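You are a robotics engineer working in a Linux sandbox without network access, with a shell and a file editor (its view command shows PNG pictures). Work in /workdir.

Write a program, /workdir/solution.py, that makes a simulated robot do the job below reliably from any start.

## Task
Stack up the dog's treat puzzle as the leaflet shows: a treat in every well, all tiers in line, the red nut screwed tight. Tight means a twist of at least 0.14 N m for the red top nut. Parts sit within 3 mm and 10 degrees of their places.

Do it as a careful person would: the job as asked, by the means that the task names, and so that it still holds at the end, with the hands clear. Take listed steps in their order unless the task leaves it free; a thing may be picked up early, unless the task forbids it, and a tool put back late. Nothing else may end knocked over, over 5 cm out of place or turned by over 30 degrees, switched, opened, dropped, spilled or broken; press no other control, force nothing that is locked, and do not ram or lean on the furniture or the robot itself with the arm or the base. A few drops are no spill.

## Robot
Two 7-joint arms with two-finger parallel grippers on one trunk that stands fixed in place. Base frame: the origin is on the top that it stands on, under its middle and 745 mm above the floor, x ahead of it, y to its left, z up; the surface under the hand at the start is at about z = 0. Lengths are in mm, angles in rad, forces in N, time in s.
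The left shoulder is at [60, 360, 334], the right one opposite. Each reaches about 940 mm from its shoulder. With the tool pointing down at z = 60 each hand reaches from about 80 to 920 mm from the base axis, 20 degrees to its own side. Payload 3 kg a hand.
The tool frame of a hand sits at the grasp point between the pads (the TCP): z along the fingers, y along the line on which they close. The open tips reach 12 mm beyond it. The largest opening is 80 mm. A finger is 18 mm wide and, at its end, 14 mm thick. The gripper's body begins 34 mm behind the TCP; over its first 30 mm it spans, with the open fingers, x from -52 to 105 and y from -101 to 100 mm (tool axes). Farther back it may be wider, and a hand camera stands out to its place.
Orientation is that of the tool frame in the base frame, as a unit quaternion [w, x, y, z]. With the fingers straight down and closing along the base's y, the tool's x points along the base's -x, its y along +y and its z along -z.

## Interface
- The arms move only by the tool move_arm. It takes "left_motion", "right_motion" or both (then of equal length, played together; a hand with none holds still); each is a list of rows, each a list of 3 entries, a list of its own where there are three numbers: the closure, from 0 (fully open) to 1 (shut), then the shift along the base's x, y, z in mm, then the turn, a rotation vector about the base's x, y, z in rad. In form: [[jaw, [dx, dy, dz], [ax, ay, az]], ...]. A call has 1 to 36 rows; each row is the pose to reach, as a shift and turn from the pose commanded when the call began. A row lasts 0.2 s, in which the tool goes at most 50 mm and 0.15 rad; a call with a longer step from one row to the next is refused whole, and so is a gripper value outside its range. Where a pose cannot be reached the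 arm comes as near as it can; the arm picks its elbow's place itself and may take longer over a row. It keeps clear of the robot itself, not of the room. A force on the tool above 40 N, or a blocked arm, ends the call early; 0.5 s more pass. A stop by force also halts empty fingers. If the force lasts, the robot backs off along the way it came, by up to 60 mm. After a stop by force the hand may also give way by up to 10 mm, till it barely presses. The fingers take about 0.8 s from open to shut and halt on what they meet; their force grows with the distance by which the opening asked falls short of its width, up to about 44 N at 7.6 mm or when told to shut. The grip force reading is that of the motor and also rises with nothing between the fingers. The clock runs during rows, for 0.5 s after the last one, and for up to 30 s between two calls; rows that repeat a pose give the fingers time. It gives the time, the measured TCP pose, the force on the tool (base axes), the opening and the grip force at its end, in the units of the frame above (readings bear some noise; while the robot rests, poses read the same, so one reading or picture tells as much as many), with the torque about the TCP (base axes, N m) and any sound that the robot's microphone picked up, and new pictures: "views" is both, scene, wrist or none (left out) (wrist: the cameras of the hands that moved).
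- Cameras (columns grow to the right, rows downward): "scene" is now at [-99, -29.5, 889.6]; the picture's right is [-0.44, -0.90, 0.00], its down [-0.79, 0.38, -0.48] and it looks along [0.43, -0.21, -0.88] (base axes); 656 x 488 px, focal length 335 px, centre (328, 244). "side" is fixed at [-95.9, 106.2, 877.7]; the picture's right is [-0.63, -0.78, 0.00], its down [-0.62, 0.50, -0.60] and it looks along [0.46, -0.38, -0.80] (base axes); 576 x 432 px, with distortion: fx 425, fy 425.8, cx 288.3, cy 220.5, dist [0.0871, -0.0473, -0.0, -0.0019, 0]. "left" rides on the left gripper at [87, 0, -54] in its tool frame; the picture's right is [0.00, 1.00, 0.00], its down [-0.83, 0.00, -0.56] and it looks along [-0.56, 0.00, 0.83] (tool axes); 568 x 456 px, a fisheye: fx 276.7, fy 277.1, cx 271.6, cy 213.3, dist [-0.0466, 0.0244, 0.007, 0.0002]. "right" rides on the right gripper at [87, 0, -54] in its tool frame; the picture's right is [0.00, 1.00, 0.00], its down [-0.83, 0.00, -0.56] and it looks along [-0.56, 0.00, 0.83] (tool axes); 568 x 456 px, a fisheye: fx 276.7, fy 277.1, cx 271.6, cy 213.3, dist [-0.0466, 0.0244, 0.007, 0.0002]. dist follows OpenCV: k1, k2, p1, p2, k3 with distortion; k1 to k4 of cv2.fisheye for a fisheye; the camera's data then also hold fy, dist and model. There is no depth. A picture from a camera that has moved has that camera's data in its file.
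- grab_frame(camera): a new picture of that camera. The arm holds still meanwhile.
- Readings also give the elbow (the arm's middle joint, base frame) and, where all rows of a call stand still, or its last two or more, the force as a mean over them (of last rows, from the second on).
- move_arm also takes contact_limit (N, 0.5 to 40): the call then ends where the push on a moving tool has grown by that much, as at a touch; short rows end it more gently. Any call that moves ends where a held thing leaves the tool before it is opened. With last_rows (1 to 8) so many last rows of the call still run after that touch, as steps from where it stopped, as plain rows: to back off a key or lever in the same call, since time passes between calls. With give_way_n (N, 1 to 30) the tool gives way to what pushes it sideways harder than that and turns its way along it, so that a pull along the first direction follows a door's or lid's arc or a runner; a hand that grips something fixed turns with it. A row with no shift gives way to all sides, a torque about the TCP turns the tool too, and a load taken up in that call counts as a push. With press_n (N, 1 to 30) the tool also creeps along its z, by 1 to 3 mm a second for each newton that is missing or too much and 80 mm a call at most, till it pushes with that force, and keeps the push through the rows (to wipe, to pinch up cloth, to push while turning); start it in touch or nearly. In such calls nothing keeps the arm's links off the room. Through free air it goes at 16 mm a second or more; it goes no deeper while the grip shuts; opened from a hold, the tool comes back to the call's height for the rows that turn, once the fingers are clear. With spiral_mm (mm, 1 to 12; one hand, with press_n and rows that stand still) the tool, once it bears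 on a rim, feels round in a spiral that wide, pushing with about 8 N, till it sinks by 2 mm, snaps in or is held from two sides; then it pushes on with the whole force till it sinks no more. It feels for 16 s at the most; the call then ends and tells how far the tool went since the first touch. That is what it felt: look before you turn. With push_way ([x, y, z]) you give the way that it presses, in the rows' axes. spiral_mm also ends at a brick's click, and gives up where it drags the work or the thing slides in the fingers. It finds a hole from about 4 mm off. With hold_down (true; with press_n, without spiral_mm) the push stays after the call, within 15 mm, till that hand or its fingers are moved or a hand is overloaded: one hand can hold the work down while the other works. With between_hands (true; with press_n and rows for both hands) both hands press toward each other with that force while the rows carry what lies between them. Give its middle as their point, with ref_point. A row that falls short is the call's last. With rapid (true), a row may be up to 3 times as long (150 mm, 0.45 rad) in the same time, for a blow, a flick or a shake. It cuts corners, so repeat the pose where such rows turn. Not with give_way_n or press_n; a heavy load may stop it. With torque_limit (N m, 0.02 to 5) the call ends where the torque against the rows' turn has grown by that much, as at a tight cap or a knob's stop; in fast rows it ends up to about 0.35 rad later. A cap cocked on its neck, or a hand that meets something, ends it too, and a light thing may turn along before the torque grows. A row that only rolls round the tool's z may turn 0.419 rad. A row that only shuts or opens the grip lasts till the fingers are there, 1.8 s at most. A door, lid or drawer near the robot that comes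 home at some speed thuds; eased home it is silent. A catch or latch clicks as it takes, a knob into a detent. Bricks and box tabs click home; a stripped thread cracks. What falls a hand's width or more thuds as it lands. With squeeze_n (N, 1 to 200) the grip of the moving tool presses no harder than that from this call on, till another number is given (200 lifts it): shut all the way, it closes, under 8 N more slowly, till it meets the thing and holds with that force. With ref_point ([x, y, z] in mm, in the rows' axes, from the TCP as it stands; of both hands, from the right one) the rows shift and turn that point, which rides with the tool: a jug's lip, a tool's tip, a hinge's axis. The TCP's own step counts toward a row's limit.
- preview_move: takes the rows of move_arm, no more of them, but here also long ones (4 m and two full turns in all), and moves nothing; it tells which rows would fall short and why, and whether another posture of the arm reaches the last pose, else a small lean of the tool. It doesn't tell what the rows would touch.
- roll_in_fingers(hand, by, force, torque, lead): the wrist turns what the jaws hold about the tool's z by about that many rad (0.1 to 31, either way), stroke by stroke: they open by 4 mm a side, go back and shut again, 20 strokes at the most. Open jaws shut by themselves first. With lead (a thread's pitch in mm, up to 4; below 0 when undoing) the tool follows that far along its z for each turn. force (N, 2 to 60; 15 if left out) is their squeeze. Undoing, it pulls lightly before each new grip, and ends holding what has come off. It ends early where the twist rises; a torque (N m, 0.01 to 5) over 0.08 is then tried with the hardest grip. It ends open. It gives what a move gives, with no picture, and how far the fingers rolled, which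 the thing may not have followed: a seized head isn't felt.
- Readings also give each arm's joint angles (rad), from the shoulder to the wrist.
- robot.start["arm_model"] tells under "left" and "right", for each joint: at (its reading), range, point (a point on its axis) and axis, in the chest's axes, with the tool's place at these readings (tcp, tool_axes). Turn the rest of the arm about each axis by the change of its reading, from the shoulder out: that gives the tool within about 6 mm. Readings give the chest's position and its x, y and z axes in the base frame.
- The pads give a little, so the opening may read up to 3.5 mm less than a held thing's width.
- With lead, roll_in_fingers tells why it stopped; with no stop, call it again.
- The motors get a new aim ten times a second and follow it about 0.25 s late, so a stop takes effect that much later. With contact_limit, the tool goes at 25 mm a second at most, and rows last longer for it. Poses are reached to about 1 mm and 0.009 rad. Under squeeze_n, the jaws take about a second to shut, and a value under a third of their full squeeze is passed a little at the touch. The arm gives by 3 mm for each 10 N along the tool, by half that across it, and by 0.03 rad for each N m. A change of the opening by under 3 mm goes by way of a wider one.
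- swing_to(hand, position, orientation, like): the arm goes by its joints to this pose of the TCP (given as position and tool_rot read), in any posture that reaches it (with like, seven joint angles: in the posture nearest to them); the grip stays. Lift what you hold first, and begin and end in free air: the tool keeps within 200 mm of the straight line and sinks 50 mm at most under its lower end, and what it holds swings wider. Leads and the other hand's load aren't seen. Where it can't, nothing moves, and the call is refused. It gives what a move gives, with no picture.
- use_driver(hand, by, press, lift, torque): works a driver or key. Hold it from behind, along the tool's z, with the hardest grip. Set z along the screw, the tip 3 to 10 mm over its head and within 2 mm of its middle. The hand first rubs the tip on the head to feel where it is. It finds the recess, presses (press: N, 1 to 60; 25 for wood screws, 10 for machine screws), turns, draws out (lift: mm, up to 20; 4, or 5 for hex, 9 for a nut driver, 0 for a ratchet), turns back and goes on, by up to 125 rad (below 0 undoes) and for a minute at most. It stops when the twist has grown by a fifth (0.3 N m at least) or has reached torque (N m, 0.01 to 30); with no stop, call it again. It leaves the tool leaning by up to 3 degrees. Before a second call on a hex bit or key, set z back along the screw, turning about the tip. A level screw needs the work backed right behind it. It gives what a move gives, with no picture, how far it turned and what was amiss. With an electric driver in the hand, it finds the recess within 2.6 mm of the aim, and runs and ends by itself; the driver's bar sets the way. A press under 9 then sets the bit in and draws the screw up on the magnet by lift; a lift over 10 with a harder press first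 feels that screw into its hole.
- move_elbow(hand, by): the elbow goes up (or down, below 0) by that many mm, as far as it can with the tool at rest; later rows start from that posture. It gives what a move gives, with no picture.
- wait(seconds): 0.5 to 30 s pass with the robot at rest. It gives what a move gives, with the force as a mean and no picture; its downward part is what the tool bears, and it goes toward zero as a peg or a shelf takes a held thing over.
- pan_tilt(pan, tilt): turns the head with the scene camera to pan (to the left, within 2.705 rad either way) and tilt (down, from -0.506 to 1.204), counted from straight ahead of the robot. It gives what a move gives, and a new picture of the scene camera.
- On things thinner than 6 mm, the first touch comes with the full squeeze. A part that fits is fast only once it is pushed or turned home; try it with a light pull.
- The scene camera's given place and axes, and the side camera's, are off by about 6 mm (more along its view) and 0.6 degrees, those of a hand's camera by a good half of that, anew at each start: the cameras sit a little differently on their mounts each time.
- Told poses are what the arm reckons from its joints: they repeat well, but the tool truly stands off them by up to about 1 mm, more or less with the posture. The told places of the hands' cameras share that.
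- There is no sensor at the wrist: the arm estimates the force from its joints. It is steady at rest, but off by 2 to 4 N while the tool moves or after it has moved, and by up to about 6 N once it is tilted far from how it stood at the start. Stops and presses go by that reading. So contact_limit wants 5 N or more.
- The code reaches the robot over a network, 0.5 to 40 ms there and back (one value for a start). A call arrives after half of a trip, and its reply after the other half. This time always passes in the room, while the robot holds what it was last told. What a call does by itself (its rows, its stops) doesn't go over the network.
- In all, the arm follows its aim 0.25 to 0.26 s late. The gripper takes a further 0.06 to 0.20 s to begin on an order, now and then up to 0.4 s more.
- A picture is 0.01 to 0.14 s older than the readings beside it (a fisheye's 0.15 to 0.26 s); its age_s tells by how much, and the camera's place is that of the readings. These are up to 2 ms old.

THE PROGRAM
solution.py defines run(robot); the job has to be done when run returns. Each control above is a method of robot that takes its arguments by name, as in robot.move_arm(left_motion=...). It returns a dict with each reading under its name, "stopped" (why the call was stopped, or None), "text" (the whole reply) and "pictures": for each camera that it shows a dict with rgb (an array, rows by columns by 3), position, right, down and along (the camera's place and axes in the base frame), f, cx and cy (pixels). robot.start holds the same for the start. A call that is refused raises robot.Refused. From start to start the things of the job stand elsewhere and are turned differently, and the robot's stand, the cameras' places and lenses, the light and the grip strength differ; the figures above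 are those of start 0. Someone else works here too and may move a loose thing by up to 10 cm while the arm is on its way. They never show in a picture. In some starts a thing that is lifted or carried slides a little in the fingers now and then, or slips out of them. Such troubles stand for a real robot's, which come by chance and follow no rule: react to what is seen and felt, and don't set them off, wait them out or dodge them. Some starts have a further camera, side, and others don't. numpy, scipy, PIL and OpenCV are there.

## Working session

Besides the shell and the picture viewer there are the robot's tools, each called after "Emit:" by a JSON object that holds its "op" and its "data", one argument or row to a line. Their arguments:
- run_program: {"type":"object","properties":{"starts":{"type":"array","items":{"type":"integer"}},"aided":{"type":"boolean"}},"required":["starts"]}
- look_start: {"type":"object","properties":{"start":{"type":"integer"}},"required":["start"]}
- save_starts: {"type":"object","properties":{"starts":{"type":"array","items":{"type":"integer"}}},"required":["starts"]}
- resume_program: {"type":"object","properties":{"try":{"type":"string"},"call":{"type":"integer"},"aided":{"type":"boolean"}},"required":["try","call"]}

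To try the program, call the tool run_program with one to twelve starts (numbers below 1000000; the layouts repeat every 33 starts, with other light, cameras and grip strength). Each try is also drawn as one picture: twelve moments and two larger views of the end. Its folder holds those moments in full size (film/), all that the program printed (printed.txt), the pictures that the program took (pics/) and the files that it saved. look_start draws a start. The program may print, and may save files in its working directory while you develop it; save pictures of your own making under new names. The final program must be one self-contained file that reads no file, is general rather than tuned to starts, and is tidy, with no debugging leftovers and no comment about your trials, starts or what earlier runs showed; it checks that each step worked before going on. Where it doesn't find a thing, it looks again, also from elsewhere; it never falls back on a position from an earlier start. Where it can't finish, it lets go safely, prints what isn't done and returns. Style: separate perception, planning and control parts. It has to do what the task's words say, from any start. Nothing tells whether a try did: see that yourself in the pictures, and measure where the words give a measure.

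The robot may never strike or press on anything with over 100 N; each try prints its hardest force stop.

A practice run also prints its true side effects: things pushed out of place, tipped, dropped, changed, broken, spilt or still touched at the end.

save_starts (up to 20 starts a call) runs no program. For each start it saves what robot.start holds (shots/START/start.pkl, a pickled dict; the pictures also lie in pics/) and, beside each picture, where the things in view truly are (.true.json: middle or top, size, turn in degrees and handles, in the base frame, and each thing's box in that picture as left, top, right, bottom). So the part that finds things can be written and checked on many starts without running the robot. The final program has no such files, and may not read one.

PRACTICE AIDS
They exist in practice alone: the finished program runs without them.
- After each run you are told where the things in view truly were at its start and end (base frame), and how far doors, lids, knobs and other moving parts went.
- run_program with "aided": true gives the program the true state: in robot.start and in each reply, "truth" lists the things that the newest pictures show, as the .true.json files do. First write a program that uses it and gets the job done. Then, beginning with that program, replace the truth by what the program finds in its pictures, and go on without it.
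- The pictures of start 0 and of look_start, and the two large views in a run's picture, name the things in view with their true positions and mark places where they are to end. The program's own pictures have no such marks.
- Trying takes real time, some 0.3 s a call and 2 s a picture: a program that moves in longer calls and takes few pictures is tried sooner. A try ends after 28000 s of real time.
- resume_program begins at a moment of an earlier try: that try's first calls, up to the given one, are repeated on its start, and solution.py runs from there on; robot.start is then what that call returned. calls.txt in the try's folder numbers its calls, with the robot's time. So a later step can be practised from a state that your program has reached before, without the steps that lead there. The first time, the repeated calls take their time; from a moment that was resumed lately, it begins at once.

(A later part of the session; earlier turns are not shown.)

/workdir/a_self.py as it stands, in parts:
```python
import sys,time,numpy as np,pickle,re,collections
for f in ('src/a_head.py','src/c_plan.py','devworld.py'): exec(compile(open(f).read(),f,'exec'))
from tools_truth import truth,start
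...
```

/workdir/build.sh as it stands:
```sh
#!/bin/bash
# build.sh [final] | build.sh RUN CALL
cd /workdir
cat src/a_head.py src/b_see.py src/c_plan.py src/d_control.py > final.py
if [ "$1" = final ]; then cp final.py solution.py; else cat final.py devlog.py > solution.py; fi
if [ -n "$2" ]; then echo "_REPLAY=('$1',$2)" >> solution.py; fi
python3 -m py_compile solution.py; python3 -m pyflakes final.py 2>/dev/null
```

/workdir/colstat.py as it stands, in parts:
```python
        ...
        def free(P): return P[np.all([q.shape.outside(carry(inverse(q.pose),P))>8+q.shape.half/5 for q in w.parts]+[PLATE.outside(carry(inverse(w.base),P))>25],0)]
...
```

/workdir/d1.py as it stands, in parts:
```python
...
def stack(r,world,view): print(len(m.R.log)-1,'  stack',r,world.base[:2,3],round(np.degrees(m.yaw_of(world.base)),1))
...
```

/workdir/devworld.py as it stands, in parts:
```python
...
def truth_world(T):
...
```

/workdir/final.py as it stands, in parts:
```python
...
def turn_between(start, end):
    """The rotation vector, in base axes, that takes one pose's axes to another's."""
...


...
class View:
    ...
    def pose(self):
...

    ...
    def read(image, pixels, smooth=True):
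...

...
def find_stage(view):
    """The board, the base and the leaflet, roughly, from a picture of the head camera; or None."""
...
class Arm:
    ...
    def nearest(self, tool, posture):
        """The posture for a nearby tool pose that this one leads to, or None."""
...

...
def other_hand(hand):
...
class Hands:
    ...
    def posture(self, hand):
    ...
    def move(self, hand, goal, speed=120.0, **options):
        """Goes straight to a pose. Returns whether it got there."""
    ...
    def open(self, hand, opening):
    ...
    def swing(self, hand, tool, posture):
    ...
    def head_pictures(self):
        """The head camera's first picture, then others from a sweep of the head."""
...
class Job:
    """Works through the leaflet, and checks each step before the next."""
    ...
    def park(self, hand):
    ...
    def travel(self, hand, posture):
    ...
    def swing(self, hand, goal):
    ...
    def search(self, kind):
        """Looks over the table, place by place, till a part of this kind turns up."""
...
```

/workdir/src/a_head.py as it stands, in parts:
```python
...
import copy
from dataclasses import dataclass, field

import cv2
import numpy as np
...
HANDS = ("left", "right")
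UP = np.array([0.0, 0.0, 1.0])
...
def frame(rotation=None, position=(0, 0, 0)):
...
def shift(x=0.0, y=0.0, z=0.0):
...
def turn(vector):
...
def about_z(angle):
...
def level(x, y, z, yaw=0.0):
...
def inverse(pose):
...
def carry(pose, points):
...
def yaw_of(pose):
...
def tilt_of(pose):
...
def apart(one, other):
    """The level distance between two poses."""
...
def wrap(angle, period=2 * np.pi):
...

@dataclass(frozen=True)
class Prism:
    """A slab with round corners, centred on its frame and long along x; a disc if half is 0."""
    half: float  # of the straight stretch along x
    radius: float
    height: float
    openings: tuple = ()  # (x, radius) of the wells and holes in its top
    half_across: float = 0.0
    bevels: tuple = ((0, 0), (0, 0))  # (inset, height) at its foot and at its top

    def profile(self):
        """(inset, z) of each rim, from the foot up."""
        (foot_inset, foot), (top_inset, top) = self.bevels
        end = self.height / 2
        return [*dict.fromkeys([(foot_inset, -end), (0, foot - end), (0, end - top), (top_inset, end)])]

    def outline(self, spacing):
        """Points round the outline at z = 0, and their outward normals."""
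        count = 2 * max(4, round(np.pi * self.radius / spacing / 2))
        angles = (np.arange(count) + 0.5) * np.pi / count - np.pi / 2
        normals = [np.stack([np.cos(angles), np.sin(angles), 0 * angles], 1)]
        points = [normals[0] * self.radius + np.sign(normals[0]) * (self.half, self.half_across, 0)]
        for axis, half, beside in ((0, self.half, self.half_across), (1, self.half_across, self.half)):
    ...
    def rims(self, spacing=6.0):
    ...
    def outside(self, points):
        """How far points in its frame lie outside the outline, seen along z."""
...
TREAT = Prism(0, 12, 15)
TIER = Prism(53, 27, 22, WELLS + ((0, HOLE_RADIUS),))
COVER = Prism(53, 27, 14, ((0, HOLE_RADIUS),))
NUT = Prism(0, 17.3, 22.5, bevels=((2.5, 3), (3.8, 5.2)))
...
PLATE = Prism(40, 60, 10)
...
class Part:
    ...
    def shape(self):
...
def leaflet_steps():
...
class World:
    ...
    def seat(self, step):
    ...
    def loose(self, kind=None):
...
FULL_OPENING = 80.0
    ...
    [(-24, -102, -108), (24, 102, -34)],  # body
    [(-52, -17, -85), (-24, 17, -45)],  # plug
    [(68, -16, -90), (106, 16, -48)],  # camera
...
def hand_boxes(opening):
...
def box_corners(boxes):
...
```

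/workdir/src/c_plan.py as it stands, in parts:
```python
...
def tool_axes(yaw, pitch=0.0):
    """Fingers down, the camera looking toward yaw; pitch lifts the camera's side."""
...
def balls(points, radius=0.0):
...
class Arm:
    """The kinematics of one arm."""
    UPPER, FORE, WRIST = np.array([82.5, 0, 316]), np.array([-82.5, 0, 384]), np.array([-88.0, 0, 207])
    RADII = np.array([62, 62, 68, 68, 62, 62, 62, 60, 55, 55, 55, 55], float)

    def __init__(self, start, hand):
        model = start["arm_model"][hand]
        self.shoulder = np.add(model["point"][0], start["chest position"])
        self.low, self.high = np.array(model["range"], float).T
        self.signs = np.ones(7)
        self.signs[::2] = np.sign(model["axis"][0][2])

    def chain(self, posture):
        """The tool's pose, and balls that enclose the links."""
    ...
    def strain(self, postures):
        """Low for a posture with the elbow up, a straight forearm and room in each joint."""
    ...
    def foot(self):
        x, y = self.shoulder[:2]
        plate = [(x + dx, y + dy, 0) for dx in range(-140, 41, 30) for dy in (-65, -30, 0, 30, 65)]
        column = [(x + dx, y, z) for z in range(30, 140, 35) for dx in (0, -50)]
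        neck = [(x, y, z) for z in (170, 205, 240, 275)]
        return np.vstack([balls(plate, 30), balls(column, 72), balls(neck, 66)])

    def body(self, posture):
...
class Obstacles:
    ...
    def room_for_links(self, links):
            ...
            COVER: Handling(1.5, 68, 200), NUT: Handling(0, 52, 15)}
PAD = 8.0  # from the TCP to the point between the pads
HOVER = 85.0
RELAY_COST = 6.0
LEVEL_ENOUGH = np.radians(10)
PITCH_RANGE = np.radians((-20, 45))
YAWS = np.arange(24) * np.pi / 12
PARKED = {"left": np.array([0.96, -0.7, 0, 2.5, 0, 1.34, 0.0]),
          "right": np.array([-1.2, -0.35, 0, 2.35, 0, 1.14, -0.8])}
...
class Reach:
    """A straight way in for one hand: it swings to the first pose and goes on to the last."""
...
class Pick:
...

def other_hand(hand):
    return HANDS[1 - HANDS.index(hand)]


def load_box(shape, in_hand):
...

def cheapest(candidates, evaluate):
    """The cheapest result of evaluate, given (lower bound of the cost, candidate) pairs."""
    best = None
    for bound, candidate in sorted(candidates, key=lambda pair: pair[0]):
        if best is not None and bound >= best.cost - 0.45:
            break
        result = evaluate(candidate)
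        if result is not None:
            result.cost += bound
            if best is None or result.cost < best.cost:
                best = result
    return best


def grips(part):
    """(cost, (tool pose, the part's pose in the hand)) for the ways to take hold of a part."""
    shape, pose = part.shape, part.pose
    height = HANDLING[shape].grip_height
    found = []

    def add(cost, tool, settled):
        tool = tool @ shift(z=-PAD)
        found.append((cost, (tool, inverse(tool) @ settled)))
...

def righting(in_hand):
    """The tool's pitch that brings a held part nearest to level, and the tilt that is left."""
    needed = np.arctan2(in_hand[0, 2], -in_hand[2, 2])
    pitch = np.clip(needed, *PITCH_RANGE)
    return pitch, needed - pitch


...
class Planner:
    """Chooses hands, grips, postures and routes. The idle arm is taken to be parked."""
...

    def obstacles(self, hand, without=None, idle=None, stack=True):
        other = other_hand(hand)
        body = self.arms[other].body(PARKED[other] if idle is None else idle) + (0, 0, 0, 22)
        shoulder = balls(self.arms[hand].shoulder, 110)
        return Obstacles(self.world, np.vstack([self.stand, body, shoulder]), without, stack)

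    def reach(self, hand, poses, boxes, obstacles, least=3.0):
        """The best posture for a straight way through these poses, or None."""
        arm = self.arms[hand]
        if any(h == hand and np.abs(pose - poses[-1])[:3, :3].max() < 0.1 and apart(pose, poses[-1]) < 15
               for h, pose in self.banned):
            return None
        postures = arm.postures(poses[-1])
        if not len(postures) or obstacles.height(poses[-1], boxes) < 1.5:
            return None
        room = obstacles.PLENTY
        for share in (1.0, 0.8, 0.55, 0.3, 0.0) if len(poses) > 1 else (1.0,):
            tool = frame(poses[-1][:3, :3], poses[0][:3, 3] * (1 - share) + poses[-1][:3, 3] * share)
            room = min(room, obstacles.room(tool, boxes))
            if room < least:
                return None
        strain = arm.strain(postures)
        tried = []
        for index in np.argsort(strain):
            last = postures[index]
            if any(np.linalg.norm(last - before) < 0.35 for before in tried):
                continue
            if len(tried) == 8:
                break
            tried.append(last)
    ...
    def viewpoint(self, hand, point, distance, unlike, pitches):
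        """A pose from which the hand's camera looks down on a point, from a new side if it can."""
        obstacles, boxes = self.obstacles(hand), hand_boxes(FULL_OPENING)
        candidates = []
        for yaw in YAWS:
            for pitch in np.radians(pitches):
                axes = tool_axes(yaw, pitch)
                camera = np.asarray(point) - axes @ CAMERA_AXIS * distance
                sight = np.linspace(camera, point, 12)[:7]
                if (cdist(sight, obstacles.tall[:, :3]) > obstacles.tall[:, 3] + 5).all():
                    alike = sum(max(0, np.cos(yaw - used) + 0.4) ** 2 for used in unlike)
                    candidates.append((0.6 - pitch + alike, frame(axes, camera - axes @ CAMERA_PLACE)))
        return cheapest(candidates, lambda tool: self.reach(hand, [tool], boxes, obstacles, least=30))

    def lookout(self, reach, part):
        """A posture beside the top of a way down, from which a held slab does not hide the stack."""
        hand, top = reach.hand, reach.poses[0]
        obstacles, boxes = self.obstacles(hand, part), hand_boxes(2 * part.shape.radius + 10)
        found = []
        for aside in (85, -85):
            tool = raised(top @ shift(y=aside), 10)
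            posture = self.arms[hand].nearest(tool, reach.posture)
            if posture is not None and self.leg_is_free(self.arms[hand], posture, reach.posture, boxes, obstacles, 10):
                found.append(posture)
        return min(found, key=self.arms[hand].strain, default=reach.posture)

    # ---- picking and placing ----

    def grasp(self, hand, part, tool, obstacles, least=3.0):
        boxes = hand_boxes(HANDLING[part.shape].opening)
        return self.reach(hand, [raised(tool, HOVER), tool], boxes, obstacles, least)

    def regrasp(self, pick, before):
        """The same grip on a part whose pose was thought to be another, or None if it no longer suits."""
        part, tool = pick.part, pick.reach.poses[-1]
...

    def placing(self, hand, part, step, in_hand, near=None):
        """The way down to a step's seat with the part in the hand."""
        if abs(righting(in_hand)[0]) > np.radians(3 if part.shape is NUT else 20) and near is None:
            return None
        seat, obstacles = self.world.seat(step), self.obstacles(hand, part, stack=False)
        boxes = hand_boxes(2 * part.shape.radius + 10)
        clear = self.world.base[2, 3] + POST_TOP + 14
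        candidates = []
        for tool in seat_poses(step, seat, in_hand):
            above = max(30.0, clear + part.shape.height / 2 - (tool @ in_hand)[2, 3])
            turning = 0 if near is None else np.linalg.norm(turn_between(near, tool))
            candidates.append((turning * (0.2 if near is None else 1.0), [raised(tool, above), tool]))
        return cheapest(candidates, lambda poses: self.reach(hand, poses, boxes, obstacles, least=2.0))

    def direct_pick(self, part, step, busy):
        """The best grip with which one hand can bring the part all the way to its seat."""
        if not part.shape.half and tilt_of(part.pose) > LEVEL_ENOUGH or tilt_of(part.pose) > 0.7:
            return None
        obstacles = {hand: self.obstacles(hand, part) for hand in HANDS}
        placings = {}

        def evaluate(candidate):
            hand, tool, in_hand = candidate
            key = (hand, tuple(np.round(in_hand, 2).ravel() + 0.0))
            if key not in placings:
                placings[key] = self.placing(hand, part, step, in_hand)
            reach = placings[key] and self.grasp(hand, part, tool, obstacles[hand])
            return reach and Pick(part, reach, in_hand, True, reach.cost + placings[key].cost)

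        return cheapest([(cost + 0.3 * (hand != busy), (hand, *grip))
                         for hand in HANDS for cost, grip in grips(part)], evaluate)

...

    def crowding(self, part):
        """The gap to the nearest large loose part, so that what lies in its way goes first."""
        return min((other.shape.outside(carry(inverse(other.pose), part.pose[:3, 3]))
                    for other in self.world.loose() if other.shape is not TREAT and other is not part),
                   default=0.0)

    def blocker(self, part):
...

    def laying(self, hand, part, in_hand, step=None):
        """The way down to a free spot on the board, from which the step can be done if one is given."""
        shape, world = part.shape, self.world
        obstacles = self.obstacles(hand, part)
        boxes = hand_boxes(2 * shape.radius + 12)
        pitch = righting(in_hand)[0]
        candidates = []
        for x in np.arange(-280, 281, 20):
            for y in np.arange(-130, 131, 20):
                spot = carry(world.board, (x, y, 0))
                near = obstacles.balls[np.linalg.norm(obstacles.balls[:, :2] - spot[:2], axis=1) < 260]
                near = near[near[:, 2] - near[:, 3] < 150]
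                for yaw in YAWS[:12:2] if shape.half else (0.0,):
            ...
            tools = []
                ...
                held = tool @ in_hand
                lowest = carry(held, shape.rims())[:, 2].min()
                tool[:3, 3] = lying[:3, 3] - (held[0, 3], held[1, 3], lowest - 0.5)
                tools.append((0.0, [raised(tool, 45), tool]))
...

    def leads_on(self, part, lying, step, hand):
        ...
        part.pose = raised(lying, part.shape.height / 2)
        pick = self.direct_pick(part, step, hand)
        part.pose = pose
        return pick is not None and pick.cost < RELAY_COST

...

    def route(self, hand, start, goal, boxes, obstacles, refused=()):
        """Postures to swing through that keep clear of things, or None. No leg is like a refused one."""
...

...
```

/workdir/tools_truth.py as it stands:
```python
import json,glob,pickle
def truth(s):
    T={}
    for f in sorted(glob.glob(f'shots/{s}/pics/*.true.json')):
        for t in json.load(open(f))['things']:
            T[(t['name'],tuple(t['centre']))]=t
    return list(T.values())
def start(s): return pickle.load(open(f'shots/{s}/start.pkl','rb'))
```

```bash
cd /workdir && python3 - <<'E'
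s=open('src/c_plan.py').read()
s=s.replace("""        plate = [(x + dx, y + dy, 0) for dx in range(-140, 41, 30) for dy in (-65, -30, 0, 30, 65)]
        column = [(x + dx, y, z) for z in range(30, 140, 35) for dx in (0, -50)]
        neck = [(x, y, z) for z in (170, 205, 240, 275)]
        return np.vstack([balls(plate, 30), balls(column, 72), balls(neck, 66)])
""","""        column = [(x + dx, y, z) for z in (0, 35, 70, 105) for dx in (0, -70)]
        neck = [(x, y, z) for z in (170, 205, 240, 275)]
        return np.vstack([balls(column, 104), balls(neck, 71)])
""")
s=s.replace("+ (0, 0, 0, 22)","+ (0, 0, 0, 20)")
a=s.index("@dataclass(frozen=True)\nclass Handling"); b=s.index("PAD = 8.0")
s=s[:a]+'''@dataclass(frozen=True)
class Handling:
    """How a kind of part is gripped."""
    grip_height: float  # of the point between the pads, over the part's middle
    squeeze: float  # N


HANDLING = {TREAT: Handling(4.5, 5), TIER: Handling(-1, 200), COVER: Handling(1.5, 200), NUT: Handling(0, 15)}
'''+s[b:]
a=s.index("@dataclass\nclass Pick"); b=s.index("def other_hand")
s=s[:a]+'''@dataclass
class Grip:
    tool: np.ndarray
    in_hand: np.ndarray  # the part's pose in the tool's frame, once the fingers have closed
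    opening: float  # of the fingers as they come down
    square: bool  # whether the part will sit true enough to be seated


@dataclass
class Pick:
    part: Part
    grip: Grip
    reach: Reach
    to_seat: bool  # else the part has to be laid down and gripped anew
    cost: float


def backed(tool, by):
    return tool @ shift(z=-by)


'''+s[b:]
a=s.index("def grips(part)"); b=s.index("def righting")
s=s[:a]+'''def slab_grips(part):
    """(cost, pose of the pads, the part's pose between them, whether that is sure) across a slab's width."""
    roll = np.arctan2(part.pose[2, 1], abs(part.pose[2, 2]))
    height = HANDLING[part.shape].grip_height
    for lean in {0.0, *np.round(np.array([0.0, 0.14, -0.14, 0.26, -0.26]) - roll, 2)}:
        settled = part.pose @ frame(turn((lean, 0, 0)))
        for yaw, offset, pitch in product((0, np.pi), (0, 15, -15, 28, -28, 39, -39, 46, -46, 52, -52), PITCHES):
            pads = settled @ frame(tool_axes(yaw, pitch), (offset * np.cos(yaw), 0, height + 14 * abs(lean)))
            yield abs(offset) / 40 + 3 * abs(pitch) + 8 * abs(lean), pads, settled, abs(lean) < 0.09


def round_grips(part):
    """The same for a treat or the nut. One that lies askew is taken so that it can be righted, if possible."""
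    middle = part.pose[:3, 3]
    if tilt_of(part.pose) < LEVEL_ENOUGH:
        for yaw, pitch, roll in product(YAWS, PITCHES, (0, 0.2, -0.2)):
            axes = tool_axes(yaw, pitch) @ turn((roll, 0, 0))
            pads = frame(axes, middle + UP * HANDLING[part.shape].grip_height)
            yield 4 * abs(pitch) + 8 * abs(roll), pads, frame(about_z(yaw), middle), not roll
        return
    lean = np.arctan2(part.pose[1, 2], part.pose[0, 2])
    for yaw, pitch in product(lean + YAWS, np.radians((0, -10, -18, 15, 30, 42))):
        askew = wrap(lean - yaw, np.pi)
        settled = frame(about_z(-askew * (abs(askew) < 0.6)) @ part.pose[:3, :3], middle)
        pads = frame(tool_axes(yaw, pitch), middle + UP * 1.5)
        left = abs(righting(inverse(pads) @ settled)[1])
        rights_it = abs(askew) < 0.6 and left < max(np.radians(35), tilt_of(part.pose) - np.radians(50))
        yield abs(pitch) + (4 * left + 5 * abs(askew) if rights_it else 7 + abs(np.sin(2 * askew))), pads, settled, False


def grips(part):
    """(cost, grip) for the ways to take hold of a part. In a narrow place the fingers open less, or
    come down to one side and draw the part over as they close."""
    width = 2 * part.shape.radius
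    found = []
    for cost, pads, settled, square in (slab_grips if part.shape.half else round_grips)(part):
        in_hand = inverse(backed(pads, PAD)) @ settled
        for more, spare, aside in ((0, 16, 0), (0.8, 8, 0), (1.6, 24, 8), (1.6, 24, -8)):
            found.append((cost + more, Grip(pads @ shift(0, aside, -PAD), in_hand, width + spare, square)))
    return found


'''+s[b:]
s=s.replace("YAWS = np.arange(24)","PITCHES = np.radians((0, 15, -15, 30, 44))\nYAWS = np.arange(24)")
a=s.index("        postures = arm.postures(poses[-1])\n        if not len(postures) or"); b=s.index("        strain = arm.strain(postures)")
s=s[:a]+'''        if np.linalg.norm(carry(poses[-1], -arm.WRIST * UP) - arm.shoulder) > arm.SPAN:
            return None
        if obstacles.height(poses[-1], boxes) < 1.5:
            return None
        room = obstacles.PLENTY
        for share in (1.0, 0.8, 0.55, 0.3, 0.0) if len(poses) > 1 else (1.0,):
            tool = frame(poses[-1][:3, :3], poses[0][:3, 3] * (1 - share) + poses[-1][:3, 3] * share)
            room = min(room, obstacles.room(tool, boxes))
            if room < least:
                return None
        postures = arm.postures(poses[-1])
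'''+s[b:]
s=s.replace("    RADII = np.array","    SPAN = 810.0  # from the shoulder to the last joint\n    RADII = np.array")
a=s.index("    def grasp(self"); b=s.index("    def placing(self")
s=s[:a]+'''    def grasp(self, hand, grip, obstacles, least=3.0):
        return self.reach(hand, [backed(grip.tool, HOVER), grip.tool], hand_boxes(grip.opening), obstacles, least)

    def adjust(self, pick, before):
        """Fits a pick to a part whose pose was thought to be another. Returns whether it still suits."""
        part, grip, hand = pick.part, pick.grip, pick.reach.hand
        axis_moved = np.arccos(min(1.0, abs(before[:3, 2] @ part.pose[:3, 2])))
        if apart(before, part.pose) > 25 or axis_moved > (0.08 if part.shape.half else 0.2):
            return False
        change = part.pose @ inverse(before) if part.shape.half else shift(*(part.pose - before)[:3, 3])
        grip.tool = change @ grip.tool
        pick.reach = self.grasp(hand, grip, self.obstacles(hand, part), least=1.0)
        return pick.reach is not None

'''+s[b:]
a=s.index("    def direct_pick(self"); b=s.index("    def crowding(self")
s=s[:a]+'''    def direct_pick(self, part, step, busy, limit=RELAY_COST):
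        """The best grip with which one hand can bring the part all the way to its seat."""
        obstacles = {hand: self.obstacles(hand, part) for hand in HANDS}
        placings = {}

        def evaluate(candidate):
            hand, grip = candidate
            key = (hand, tuple(np.round(grip.in_hand, 2).ravel() + 0.0))
            reach = placings.get(key, True) and self.grasp(hand, grip, obstacles[hand])
            if reach and key not in placings:
                placings[key] = self.placing(hand, part, step, grip.in_hand)
            return reach and placings[key] and Pick(part, grip, reach, True, reach.cost + placings[key].cost)

        return cheapest([(cost + 0.3 * (hand != busy), (hand, grip)) for cost, grip in grips(part)
                         for hand in HANDS if grip.square and cost < limit], evaluate)

    def any_pick(self, part, busy):
        obstacles = {hand: self.obstacles(hand, part) for hand in HANDS}

        def evaluate(candidate):
            hand, grip = candidate
            reach = self.grasp(hand, grip, obstacles[hand])
            return reach and Pick(part, grip, reach, False, reach.cost + RELAY_COST)

        return cheapest([(cost + 0.3 * (hand != busy), (hand, grip))
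                         for cost, grip in grips(part) for hand in HANDS], evaluate)

    def pick(self, step, busy):
        """What to take next for a step, with which hand and how: a part that can go straight to
        its seat, else one that must be laid down first, else a part that lies in the way."""
        parts = sorted(self.world.loose(step.kind), key=self.crowding)
        picks = []
        for choose in (lambda part: self.direct_pick(part, step, busy), lambda part: self.any_pick(part, busy)):
            for part in parts:
                picks += filter(None, [choose(part)])
                if picks and picks[-1].cost < 2.5:
                    break
            if any(pick.cost < RELAY_COST + 1 for pick in picks):
                break
        return min(picks, key=lambda pick: pick.cost) if picks else self.clearing_pick(parts, busy)

    def clearing_pick(self, parts, busy):
        """A pick of a neighbour without which one of these parts could be gripped."""
        world = self.world
        pairs = [(gap_between(part, other), k, part, other)
                 for k, (part, other) in enumerate(product(parts, world.loose())) if other is not part]
        for gap, _, part, other in sorted(pairs)[:4]:
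            world.parts.remove(other)
            helps = gap < 70 and self.any_pick(part, busy)
            world.parts.append(other)
            pick = helps and self.any_pick(other, busy)
            if pick:
                return pick
        return None

'''+s[b:]
a=s.index("    def crowding(self"); b=s.index("    def laying(self")
s=s[:a]+'''    def crowding(self, part):
        """The gap to the nearest large thing, so that what lies in its way goes first."""
        large = [(other.shape, other.pose) for other in self.world.loose() if other.shape is not TREAT]
        return min(shape.outside(carry(inverse(pose), part.pose[:3, 3])) for shape, pose in large + [(PLATE, self.world.base)])

'''+s[b:]
s=s.replace("def cheapest(","""def gap_between(part, other):
    return other.shape.outside(carry(inverse(other.pose) @ part.pose, part.shape.rims())).min()


def cheapest(""")
s=s.replace("        return pick is not None and pick.cost < RELAY_COST","        return pick is not None and pick.cost < 4")
s=s.replace("pick = self.direct_pick(part, step, hand)\n        part.pose","pick = self.direct_pick(part, step, hand, limit=1.5)\n        part.pose")
open('src/c_plan.py','w').write(s)
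s=open('src/a_head.py').read()
s=s.replace("from dataclasses import dataclass, field\n","from dataclasses import dataclass, field\nfrom itertools import product\n")
open('src/a_head.py','w').write(s)
E
cat > plantest.py <<'E'
import sys,time,numpy as np
for f in ('src/a_head.py','src/c_plan.py','devworld.py','dbgplan.py'): exec(compile(open(f).read(),f,'exec'))
from tools_truth import truth,start
np.set_printoptions(precision=0,suppress=True,linewidth=200)
def desc(r): 
    T=r.poses[-1]; return f"{r.hand[0]} p{np.degrees(np.arcsin(T[2,0])):.0f} r{np.degrees(np.arcsin(T[2,1])):.0f} c{r.cost:.1f}"
def simulate(s,w,verbose):
    t0=time.time(); P=Planner(start(s),w); busy='left'; out=[]; q={h:PARKED[h] for h in HANDS}
    def go(r,boxes,tag):
        rt=P.route(r.hand,q[r.hand],r.posture,boxes,P.obstacles(r.hand))
        if rt is None: out.append(f'NOROUTE-{tag}{P.arms[r.hand].chain(q[r.hand])[0][:3,3]}{P.arms[r.hand].chain(r.posture)[0][:3,3]}')
        q[r.hand]=r.posture
    for step in leaflet_steps():
        for k in range(5):
            if not w.loose(step.kind): out.append('missing'); break
            pk=P.pick(step,busy)
            if pk is None and verbose: why_pick(P,w.loose(step.kind)[0])
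            if pk is None: out.append(f'NOPICK {step.kind} {[p.pose[:3,3] for p in w.loose(step.kind)]}'); w.parts.remove(w.loose(step.kind)[0]); break
            h=pk.reach.hand; part=pk.part
            if h!=busy: go(Reach(busy,[],PARKED[busy],0),hand_boxes(50),'park')
            busy=h; go(pk.reach,hand_boxes(pk.grip.opening),'pick'); w.parts.remove(part)
            G=pk.grip.in_hand; bx=np.vstack([hand_boxes(2*part.shape.radius),load_box(part.shape,G)])
            if pk.to_seat:
                pl=P.placing(h,part,step,G); go(pl,bx,'place')
                if pk.cost>5: out.append(f'[{step.kind} {part.pose[:2,3]} {desc(pk.reach)} o{pk.grip.opening:.0f} x{G[0,3]:.0f}]')
                part.pose=w.seat(step); part.seated=True; w.parts.append(part); break
            la=P.laying(h,part,G,step if part.kind==step.kind else None)
            H=la and la.poses[-1]@G
            if la is None or pk.cost>9.5 or part.kind!=step.kind: out.append(f'[{"relay" if part.kind==step.kind else "CLEAR"} {part.kind} {part.pose[:2,3]} t{np.degrees(tilt_of(part.pose)):.0f} {desc(pk.reach)} o{pk.grip.opening:.0f} > {desc(la) if la else "NOLAY"}]')
            else: out.append('R')
            if la is None: break
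            go(la,bx,'lay'); part.pose=level(H[0,3],H[1,3],10+part.shape.height/2,yaw_of(H)) if tilt_of(H)<.9 else H; w.parts.append(part)
        else: out.append('LOOP')
    print(s,f'{time.time()-t0:.0f}s',' '.join(out),flush=True)
if __name__=='__main__':
    for s in eval(sys.argv[1]): simulate(s,truth_world(truth(s)),len(sys.argv)>2)
E
cat > dbgplan.py <<'E'
def why_pick(P,part):
    GS=[g for c,g in grips(part)][::3]
    for hand in HANDS:
        obs=P.obstacles(hand,part); arm=P.arms[hand]; R=[]
        for g in GS:
            T=g.tool; bx=hand_boxes(g.opening); R.append([min(obs.room(backed(T,z),bx) for z in (0,17,38,60,85)),obs.height(T,bx),0,-99,np.degrees(np.arcsin(T[2,0])),np.degrees(yaw_of(T)),g.opening])
            if R[-1][0]>-6 and R[-1][1]>0:
                Q=arm.postures(T); R[-1][3]=max([obs.room_for_links(arm.chain(q)[1]) for q in Q[::15]],default=-99); R[-1][2]=len(arm.postures(backed(T,85)))
        R=np.array(R); k=np.argsort(-np.minimum(np.minimum(R[:,0],R[:,3]),R[:,1]+2))[0]
        if R[k,3]==-99: k=np.argmax(np.minimum(R[:,0],R[:,1]+2))
        T=GS[k].tool; bx=hand_boxes(GS[k].opening); w=min(((obs.room(backed(T,z),bx[i:i+1]),i,z) for z in (0,17,38,60,85) for i in range(len(bx))))
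        L=carry(inverse(backed(T,w[2])),obs.balls[:,:3]); d=np.linalg.norm(np.maximum(np.maximum(bx[w[1],0]-L,L-bx[w[1],1]),0),axis=1)-obs.balls[:,3]
        print('  ',hand[0],part.kind,part.pose[:3,3],round(np.degrees(tilt_of(part.pose))),R[k],'box',w[1],'z',w[2],obs.balls[d.argmin()])
E
export OMP_NUM_THREADS=1; (timeout 560 python3 plantest.py 'range(0,33,2)' > p0.txt 2>&1 &) ; timeout 560 python3 plantest.py 'range(1,33,2)' > p1.txt 2>&1; sleep 20; cat p0.txt p1.txt | sort -n
```

```text
0 4s [relay treat [ 109. -230.] t0 l p44 r0 c1.9 o48 > l p44 r0 c0.8]
1 4s R
2 7s NOROUTE-pick[ 322. -228.  171.][168.  96.  83.] R NOROUTE-lay[168.  96.  83.][ 454. -174.   76.] R
3 5s [relay treat [ 445. -505.] t30 r p0 r0 c0.1 o40 > NOLAY] R
4 5s NOPICK treat [array([ 166., -274.,    8.])]
5 8s R [relay treat [ 383. -449.] t90 r p-18 r0 c1.5 o40 > r p45 r0 c1.0] NOPICK treat [array([ 131., -251.,    8.])]
6 5s R [relay treat [ 578. -495.] t39 r p-10 r0 c1.4 o32 > NOLAY] [relay treat [ 547. -530.] t30 r p15 r0 c0.0 o40 > NOLAY]
7 4s 
8 5s [relay purple [ 207. -325.] t0 r p30 r0 c3.0 o70 > r p30 r0 c0.3] NOROUTE-lay[ 261. -408.   91.][ 548. -293.   72.] [relay treat [ 467. -527.] t30 r p15 r0 c0.5 o40 > NOLAY]
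9 10s [relay treat [ 144. -247.] t0 r p44 r0 c2.5 o48 > r p44 r0 c1.3] NOROUTE-pick[ 220. -771.  367.][ 257. -319.  103.] [relay treat [ 244. -306.] t0 r p0 r11 c6.4 o32 > r p0 r0 c0.0] NOROUTE-lay[ 257. -319.  103.][ 449. -173.   78.] [relay treat [ 209. -276.] t90 l p-10 r0 c0.1 o48 > l p-20 r0 c0.1] [relay treat [ 449. -174.] t80 l p-10 r0 c1.8 o40 > l p45 r0 c2.2]
10 8s [teal [ 678. -406.] r p-1 r-13 c0.9 o62 x39] NOPICK orange [array([ 516., -165.,   21.])] NOPICK treat [array([ 126., -243.,    8.]), array([ 184., -308.,    8.])] NOPICK treat [array([ 184., -308.,    8.])]
11 5s NOPICK treat [array([ 120., -252.,    8.])]
12 5s R NOPICK treat [array([ 235., -294.,    8.])]
13 9s [relay orange [ 233. -332.] t7 r p2 r-8 c3.3 o70 > r p-0 r0 c2.3] NOROUTE-lay[ 250. -353.  109.][ 153. -121.   74.] NOROUTE-park[ 153. -121.   74.][ 220. -771.  368.]
14 4s [relay treat [ 208. -270.] t90 l p-10 r0 c0.1 o48 > l p45 r0 c2.1]
15 11s R R
16 4s [relay treat [ 485. -543.] t33 r p15 r0 c0.2 o40 > NOLAY] [relay treat [ 325. -388.] t90 r p-18 r0 c2.1 o40 > r p45 r0 c1.1]
17 5s R
18 7s R R
19 4s [relay orange [ 209. -315.] t0 r p0 r-8 c4.6 o62 > r p-0 r0 c1.3]
20 5s R R
21 6s [relay orange [ 293. -102.] t0 l p0 r8 c0.1 o62 > l p-0 r0 c0.1] R
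22 6s NOPICK treat [array([ 141., -264.,    8.])] R
23 5s 
24 5s [red [ 348. -444.] r p0 r0 c3.5 o51 x0]
25 9s NOROUTE-pick[ 397. -302.  171.][157.   5. 111.] NOROUTE-place[157.   5. 111.][ 385. -293.  169.] R NOPICK treat [array([ 159., -275.,    8.])]
26 9s [relay treat [  77. -146.] t90 l p-10 r0 c1.2 o40 > l p45 r0 c2.1] [relay treat [128. -33.] t90 l p-10 r0 c0.1 o40 > l p-20 r0 c0.1] R R
27 4s 
28 6s R
29 27s NOROUTE-place[ 582. -401.  110.][ 307. -357.  169.] [teal [ 545. -438.] r p15 r0 c0.9 o70 x27] NOROUTE-pick[ 307. -357.  169.][ 565. -542.  105.] R R [treat [ 277. -490.] r p15 r0 c2.4 o40 x-1] [relay treat [ 222. -481.] t0 r p30 r0 c1.5 o40 > r p30 r0 c0.1] [relay treat [ 235. -445.] t90 r p15 r0 c5.6 o40 > r p-20 r0 c0.8] R
30 4s 
31 5s [relay treat [ 323. -384.] t90 r p-18 r0 c2.2 o40 > r p45 r0 c0.3] NOPICK yellow [array([ 575., -227.,   17.])]
32 6s [relay treat [ 540. -533.] t39 r p-10 r0 c0.1 o40 > NOLAY] R
```

```bash
cd /workdir && cat > exp_self.py <<'E'

def run(robot):
    import pickle,re
    j=Job(robot); H=j.hands
    j.world=find_stage(next(H.head_pictures())); j.planner=P=Planner(robot.start,j.world)
    out=[]
    j.park('right'); j.park('left'); c=(60,-360)
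    for hand,az0 in (('left',60),('left',25),('right',10)):
        for side,pitches in ((0,(-15,-25,-32)),(180,(30,44,52))):
            az=np.radians(az0); d=np.array([np.cos(az),np.sin(az),0]); yaw0=az+np.radians(side)
            T=frame(tool_axes(yaw0,np.radians(pitches[1])),np.array([*c,190])+d*270); r=P.reach(hand,[T],hand_boxes(80),P.obstacles(hand))
            if r is None: print('none',hand,az0,side); continue
            j.travel(hand,r.posture); A=H.tool(hand); txt=[]
            for opening in (40,):
                H.open(hand,opening)
                for p in pitches:
                    for dy in (-30,-15,0,15,30):
                        rows=[]; poses=[]
                        for dist in np.linspace(230,55,36):
                            G=frame(tool_axes(yaw0+np.radians(dy),np.radians(p)),np.array([*c,12])+d*dist)@shift(z=-8); poses.append(G)
                            rows.append([.5,(G-A)[:3,3].tolist(),turn_between(A,G).tolist()])
                        o=robot.preview_move(**{hand+'_motion':rows})
                        out.append((hand,H.posture(hand),H.posture(other_hand(hand)),poses,o['text']))
                        m=re.search(r'\(row (\d+): ([^;]*); short by ([\d.]+) mm',o['text'])
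                        txt.append((f'p{p}: ' if dy==-30 else '')+(f"{235-5*int(m[1])+float(m[3]):.0f}{'' if 'body' in m[2] else m[2][-7:-4] if 'other' in m[2] else 'J'}" if m else 'free'))
            print(hand,az0,side,' '.join(txt))
            if hand=='left':
                res=[]
                for dist in range(230,100,-8):
                    G=frame(tool_axes(yaw0,np.radians(pitches[0])),np.array([*c,100])+d*dist); q=P.arms[hand].nearest(G,H.posture(hand))
                    if q is None: break
                    B=H.tool(hand); pv=robot.preview_move(**{hand+'_motion':[[.5,(G-B)[:3,3].tolist(),turn_between(B,G).tolist()]]})['text']
                    try: H.swing(hand,G,q); ok='s'
                    except robot.Refused: ok='X'
                    o=P.obstacles(hand); res.append(f"{dist}{ok}{'p' if 'in reach' in pv else 'X'}({o.room(G,hand_boxes(40)):.0f},{o.room_for_links(P.arms[hand].chain(q)[1]):.0f})")
                    if ok=='X' and 'in reach' not in pv: break
                print('   swing',*res[-7:]); H.move(hand,A)
    pickle.dump(out,open('prev.pkl','wb'))
E
./build.sh; cat final.py exp_self.py > solution.py
```

```text
(no output)
```

Emit:
{"op": "run_program", "data": {
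  "starts": [4],
  "aided": true
}}

```text
start 4: the program ran to its end; ended at 27 s after 42 calls; force stops 0; side effects: none; picture: runs/017_start4/film.png
truly, at the start (base frame, mm): teal puzzle tier middle [654.0, -460.0, 16.0], turned 27.0 degrees; orange puzzle tier middle [325.0, 11.0, 21.0], turned -37.0 degrees; purple puzzle tier middle [204.0, -55.0, 21.0], turned -141.0 degrees; yellow puzzle cover middle [552.0, -304.0, 17.0], turned -135.0 degrees; round dog treat middle [263.0, -354.0, 8.0], turned 90.0 degrees; round dog treat middle [166.0, -274.0, 8.0], turned 178.0 degrees; round dog treat middle [206.0, 80.0, 8.0], turned -4.0 degrees; round dog treat middle [378.0, -462.0, 8.0], turned -117.0 degrees; round dog treat middle [419.0, -186.0, 18.0], turned 114.0 degrees; round dog treat middle [537.0, -510.0, 18.0], turned -16.0 degrees; round dog treat middle [71.0, -170.0, 8.0], turned -38.0 degrees; round dog treat middle [500.0, -182.0, 18.0], turned -111.0 degrees; red top nut middle [386.0, -109.0, 21.0], turned 0.0 degrees; puzzle leaflet middle [629.0, -64.0, 133.0], turned -45.0 degrees; puzzle base middle [357.0, -265.0, 74.0], turned -45.0 degrees; white toy board middle [400.0, -223.0, 5.0], turned -45.0 degrees
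truly, at the end (base frame, mm): teal puzzle tier middle [654.0, -460.0, 16.0], turned 27.0 degrees; orange puzzle tier middle [325.0, 11.0, 21.0], turned -37.0 degrees; purple puzzle tier middle [204.0, -55.0, 21.0], turned -141.0 degrees; yellow puzzle cover middle [552.0, -304.0, 17.0], turned -135.0 degrees; round dog treat middle [263.0, -354.0, 8.0], turned 90.0 degrees; round dog treat middle [166.0, -274.0, 8.0], turned 178.0 degrees; round dog treat middle [206.0, 80.0, 8.0], turned -4.0 degrees; round dog treat middle [378.0, -462.0, 8.0], turned -117.0 degrees; round dog treat middle [419.0, -186.0, 18.0], turned 114.0 degrees; round dog treat middle [537.0, -510.0, 18.0], turned -16.0 degrees; round dog treat middle [71.0, -170.0, 8.0], turned -38.0 degrees; round dog treat middle [500.0, -182.0, 18.0], turned -111.0 degrees; red top nut middle [386.0, -109.0, 21.0], turned 0.0 degrees; puzzle base middle [357.0, -265.0, 74.0], turned -45.0 degrees; white toy board middle [400.0, -223.0, 5.0], turned -45.0 degrees; puzzle leaflet middle [629.0, -64.0, 133.0], turned -45.0 degrees
left 60 0 p-15: 375her 385her 389her 392her 393her p-25: 394her 395her 397her 398her 398her p-32: 397her 399her 400her 400her 401her
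   swing 230XX(11,-7)
none left 60 180
none left 25 0
none left 25 180
right 10 0 p-15: 318 309 299 223 198 p-25: 336 326 306 272J 201 p-32: 346 338 317 230 291
none right 10 180
```

```bash
cd /workdir && sed -i 's/((0,(-15,-25,-32)),(180,(30,44,52)))/((180,(-15,-25,-32)),(0,(30,44,52)))/' exp_self.py; cat final.py exp_self.py > solution.py
```

```text
(no output)
```

Emit:
{"op": "run_program", "data": {
  "starts": [4],
  "aided": true
}}

```text
start 4: the program ran to its end; ended at 86 s after 228 calls; force stops 0; side effects: none; picture: runs/018_start4/film.png
truly, at the start (base frame, mm): teal puzzle tier middle [654.0, -460.0, 16.0], turned 27.0 degrees; orange puzzle tier middle [325.0, 11.0, 21.0], turned -37.0 degrees; purple puzzle tier middle [204.0, -55.0, 21.0], turned -141.0 degrees; yellow puzzle cover middle [552.0, -304.0, 17.0], turned -135.0 degrees; round dog treat middle [263.0, -354.0, 8.0], turned 90.0 degrees; round dog treat middle [166.0, -274.0, 8.0], turned 178.0 degrees; round dog treat middle [206.0, 80.0, 8.0], turned -4.0 degrees; round dog treat middle [378.0, -462.0, 8.0], turned -117.0 degrees; round dog treat middle [419.0, -186.0, 18.0], turned 114.0 degrees; round dog treat middle [537.0, -510.0, 18.0], turned -16.0 degrees; round dog treat middle [71.0, -170.0, 8.0], turned -38.0 degrees; round dog treat middle [500.0, -182.0, 18.0], turned -111.0 degrees; red top nut middle [386.0, -109.0, 21.0], turned 0.0 degrees; puzzle leaflet middle [629.0, -64.0, 133.0], turned -45.0 degrees; puzzle base middle [357.0, -265.0, 74.0], turned -45.0 degrees; white toy board middle [400.0, -223.0, 5.0], turned -45.0 degrees
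truly, at the end (base frame, mm): teal puzzle tier middle [654.0, -460.0, 16.0], turned 27.0 degrees; orange puzzle tier middle [325.0, 11.0, 21.0], turned -37.0 degrees; purple puzzle tier middle [204.0, -55.0, 21.0], turned -141.0 degrees; yellow puzzle cover middle [552.0, -304.0, 17.0], turned -135.0 degrees; round dog treat middle [263.0, -354.0, 8.0], turned 90.0 degrees; round dog treat middle [166.0, -274.0, 8.0], turned 178.0 degrees; round dog treat middle [206.0, 80.0, 8.0], turned -4.0 degrees; round dog treat middle [378.0, -462.0, 8.0], turned -117.0 degrees; round dog treat middle [419.0, -186.0, 18.0], turned 114.0 degrees; round dog treat middle [537.0, -510.0, 18.0], turned -16.0 degrees; round dog treat middle [71.0, -170.0, 8.0], turned -38.0 degrees; round dog treat middle [500.0, -182.0, 18.0], turned -111.0 degrees; red top nut middle [386.0, -109.0, 21.0], turned 0.0 degrees; puzzle base middle [357.0, -265.0, 74.0], turned -45.0 degrees; white toy board middle [400.0, -223.0, 5.0], turned -45.0 degrees; puzzle leaflet middle [629.0, -64.0, 133.0], turned -45.0 degrees
left 60 180 p-15: 144 144 141 143 144 p-25: 134 132 129 131 139her p-32: 126 123 120 122her 127her
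   swing 166sp(34,42) 158sp(26,40) 150sp(19,32) 142sp(12,24) 134sp(5,17) 126sp(-2,9) 118XX(-9,1)
left 60 0 p30: 158 162 161 162 159 p44: 136 136 134 136 136 p52: 123 122 119 121 123
   swing 166sp(28,42) 158sp(20,42) 150sp(12,42) 142sp(4,42) 134sp(-4,42) 126sp(-12,42) 118XX(-20,42)
left 25 180 p-15: 144her 143her 141 143 143 p-25: 134 132her 129her 132 133 p-32: 134her 125her 120her 123 126
   swing 174Xp(18,10) 166Xp(23,4) 158Xp(26,1) 150Xp(19,-5) 142Xp(12,-8) 134Xp(5,-13) 126XX(-2,-15)
left 25 0 p30: 158 162 161 162 157 p44: 136 136 134 136 136 p52: 122 121 119 121 123
   swing 174Xp(35,26) 166Xp(28,19) 158Xp(20,14) 150Xp(12,7) 142Xp(4,0) 134Xp(-4,-4) 126XX(-12,-11)
right 10 180 p-15: 180J 192J 205J 202 193 p-25: 150J 156J 166J 174 173 p-32: 125J 129J 136J 146 148
right 10 0 p30: 157 161 160 160 157 p44: 135 134 133 135 134 p52: 121 119 118 120 122
```

```bash
cd /workdir && python3 - <<'E'
s=open('src/a_head.py').read()
s=s.replace("[(-52, -17, -85), (-24, 17, -45)]","[(-56, -17, -85), (-24, 17, -47)]")
open('src/a_head.py','w').write(s)
s=open('src/c_plan.py').read()
s=s.replace("balls(column, 104), balls(neck, 71)","balls(column, 98), balls(neck, 70)")
s=s.replace("""    def obstacles(self, hand, without=None, idle=None, stack=True):
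        other = other_hand(hand)
        body = self.arms[other].body(PARKED[other] if idle is None else idle) + (0, 0, 0, 20)
""","""    def obstacles(self, hand, without=None, idle=None, stack=True, swinging=False):
        \"\"\"The robot wants more room between its arms in a swing than in a straight move.\"\"\"
        other = other_hand(hand)
        body = self.arms[other].body(PARKED[other] if idle is None else idle) + (0, 0, 0, 55 if swinging else 17)
""")
s=s.replace("obstacles, boxes = self.obstacles(hand), hand_boxes(FULL_OPENING)","obstacles, boxes = self.obstacles(hand, swinging=True), hand_boxes(FULL_OPENING)")
s=s.replace("""            yield 4 * abs(pitch) + 8 * abs(roll), pads, frame(about_z(yaw), middle), not roll
        return
""","""            yield 4 * abs(pitch) + 8 * abs(roll), pads, frame(about_z(yaw), middle), not roll
        for yaw, pitch in product(YAWS, np.radians((-20, -25, -30, 40, 46, 51))):
            off_middle = about_z(yaw) @ (5 * np.sign(pitch), 0, HANDLING[part.shape].grip_height + 0.5)
            yield 2 + 2 * abs(pitch), frame(tool_axes(yaw, pitch), middle + off_middle), frame(about_z(yaw), middle), False
        return
""")
s=s.replace("""                lowest = carry(held, shape.rims())[:, 2].min()
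""","""                lowest = min(carry(held, shape.rims())[:, 2].min(), carry(tool, corners)[:, 2].min() - 1.5)
""").replace("""        pitch = righting(in_hand)[0]
        candidates = []
""","""        corners = box_corners(boxes).reshape(-1, 3)
        pitch = righting(in_hand)[0]
        candidates = []
""")
a=s.index("    def lookout(self"); b=s.index("    # ---- picking and placing ----")
s=s[:a]+'''    def lookout(self, reach, part):
        """A posture beside the top of a way down, from which a held slab does not hide the stack."""
        arm, top = self.arms[reach.hand], reach.poses[0]
        obstacles, boxes = self.obstacles(reach.hand), hand_boxes(2 * part.shape.radius + 10)
        found = [self.straight(arm, reach.posture, top[:3, 1] * aside + UP * 10, boxes, obstacles, 10)
                 for aside in (85, -85)]
        return min((posture for posture in found if posture is not None), key=arm.strain, default=reach.posture)

'''+s[b:]
a=s.index("    def route(self")
s=s[:a]+'''    def route(self, hand, start, goal, boxes, idle=None, refused=()):
        """(whether to swing or go straight, posture) for each leg of a free way, or None.
        The hand goes straight out of a narrow place and straight into one, and swings in between."""
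        arm = self.arms[hand]
        close, wide = (self.obstacles(hand, idle=idle, swinging=swinging) for swinging in (False, True))
        ends = [arm.chain(start)[0], arm.chain(goal)[0]]
        needed = [min(20.0, room - 1, 0.7 * room) for room in (close.room(tool, boxes) for tool in ends)]

        @cache
        def exit_of(end, rise, aside):
            posture = (start, goal)[end]
            if rise or any(aside):
                posture = self.straight(arm, posture, np.array([*aside, rise]), boxes, close, needed[end])
            return posture if posture is not None and self.is_free(arm, posture, boxes, wide, 14) else None

        asides = [(0, 0)] + [(round(far * np.cos(a)), round(far * np.sin(a)))
                             for far in (70, 150) for a in np.arange(8) * np.pi / 4]
        heights = min(tool[2, 3] for tool in ends) + np.array([0, 40, 80, 130, 190, 260, 340])
        choices = [(height + 1.2 * (np.hypot(*out) + np.hypot(*back)) + 300 * via, height, out, back, via)
                   for height, out, back, via in product(heights, asides, asides, (False, True))]
        tried = set()
        for _, height, out, back, via in sorted(choices):
            rises = [round(height - tool[2, 3]) * (height - tool[2, 3] > 15) for tool in ends]
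            first, last = exit_of(0, rises[0], out), exit_of(1, rises[1], back)
            key = (id(first), id(last), via)
            if first is None or last is None or key in tried:
                continue
            tried.add(key)
            stops = [first, *[PARKED[hand]] * via, last]
            swings = list(zip(stops, stops[1:]))
            if any(np.abs(np.subtract(swing, other)).max() < 0.15 for swing in swings for other in refused):
                continue
            if all(self.swing_is_free(arm, *swing, boxes, wide) for swing in swings):
                return ([(False, first)] * (first is not start) + [(True, posture) for posture in stops[1:]]
                        + [(False, goal)] * (last is not goal))
            if len(tried) > 600:
                break
        return None

    @staticmethod
    def is_free(arm, posture, boxes, obstacles, needed):
        tool, links = arm.chain(posture)
        return (obstacles.height(tool, boxes) >= needed and obstacles.room(tool, boxes) >= needed
                and obstacles.room_for_links(links) >= 0)

    def straight(self, arm, posture, way, boxes, obstacles, needed):
        """The posture at the end of a straight move, or None if that is not free."""
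        tool = arm.chain(posture)[0]
        count = int(np.linalg.norm(way) / 25) + 1
        for k in range(1, count + 1):
            posture = arm.nearest(shift(*way * k / count) @ tool, posture)
            if posture is None or not self.is_free(arm, posture, boxes, obstacles, needed):
                return None
        return posture

    def swing_is_free(self, arm, start, goal, boxes, obstacles):
        ends = np.array([arm.chain(q)[0][:3, 3] for q in (start, goal)])
        line = np.linspace(*ends, 20)
        count = int(np.clip(np.abs(goal - start).max() / 0.07 + np.linalg.norm(ends[1] - ends[0]) / 30, 4, 60))
        postures = np.linspace(start, goal, count + 2)[1:-1]
        for posture in (*postures[::4], *np.delete(postures, np.s_[::4], 0)):
            place = arm.chain(posture)[0][:3, 3]
            strays = place[2] < ends[:, 2].min() - 40 or np.linalg.norm(line - place, axis=1).min() > 185
            if strays or not self.is_free(arm, posture, boxes, obstacles, 14):
                return False
        return True
'''
open('src/c_plan.py','w').write(s)
s=open('src/a_head.py').read()
s=s.replace("from itertools","from functools import cache\nfrom itertools")
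open('src/a_head.py','w').write(s)
s=open('plantest.py').read()
s=s.replace("boxes,P.obstacles(r.hand))","boxes)")
open('plantest.py','w').write(s)
E
cat > pall.sh <<'E'
export OMP_NUM_THREADS=1; timeout 560 python3 plantest.py 'range(0,33,2)' $1 > p0.txt 2>&1 & timeout 560 python3 plantest.py 'range(1,33,2)' $1 > p1.txt 2>&1; wait; cat p0.txt p1.txt | grep -E 'NO|LOOP|CLEAR|^  |Error|missing' | sed 's/\[relay [^>]*> [lr] [^]]*\]/r/g'
E
bash pall.sh v
```

```text
2 9s NOROUTE-pick[ 322. -228.  171.][168.  96.  83.] R NOROUTE-lay[168.  96.  83.][ 454. -174.   76.] R
8 6s NOROUTE-place[ 255. -384.  100.][ 395. -303.  169.] [purple [ 207. -325.] r p-15 r0 c4.9 o78 x-50] R
   l orange [ 516. -165.   21.] 0 [ -3.   1.  54.  42.   0. 133.  70.] box 4 z 0 [ 610. -124.   80.    5.]
   r orange [ 516. -165.   21.] 0 [ -3.   1. 110.  42.   0. 133.  70.] box 4 z 0 [ 610. -124.   80.    5.]
10 18s [teal [ 678. -406.] r p-1 r-13 c0.9 o62 x39] NOPICK orange [array([ 516., -165.,   21.])] R R
   l treat [ 235. -294.    8.] 0 [ 9.  1. 87.  3.  0. 60. 32.] box 6 z 0 [ 295. -216.   66.    0.]
   r treat [ 235. -294.    8.] 0 [ 9.  1. 20. 18.  0. 60. 32.] box 6 z 0 [ 295. -216.   66.    0.]
12 17s R NOROUTE-pick[ 220. -771.  368.][ 281. -342.  103.] r NOROUTE-lay[ 281. -342.  103.][ 478. -201.   78.] NOPICK treat [array([ 235., -294.,    8.])]
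20 7s NOROUTE-pick[ 220. -771.  367.][206.  68. 103.] R NOROUTE-lay[206.  68. 103.][ 455. -177.   72.] R
9 15s NOROUTE-pick[ 220. -771.  367.][ 257. -319.  103.] r NOROUTE-lay[ 257. -319.  103.][ 449. -173.   78.] r r
29 27s NOROUTE-place[ 582. -401.  110.][ 307. -357.  169.] [teal [ 545. -438.] r p15 r0 c0.9 o70 x27] NOROUTE-park[ 307. -357.  169.][ 220. -771.  367.] R [treat [ 277. -490.] r p15 r0 c2.4 o40 x-1] r r r
   l yellow [ 575. -227.   17.] 0 [ -3.   0.  45.  42.   0. 127.  62.] box 4 z 0 [ 643. -156.   80.    5.]
   r yellow [ 575. -227.   17.] 0 [  3.   0. 104.  42.   0. 127.  62.] box 4 z 0 [ 674. -188.   80.    5.]
31 8s r NOPICK yellow [array([ 575., -227.,   17.])]
```

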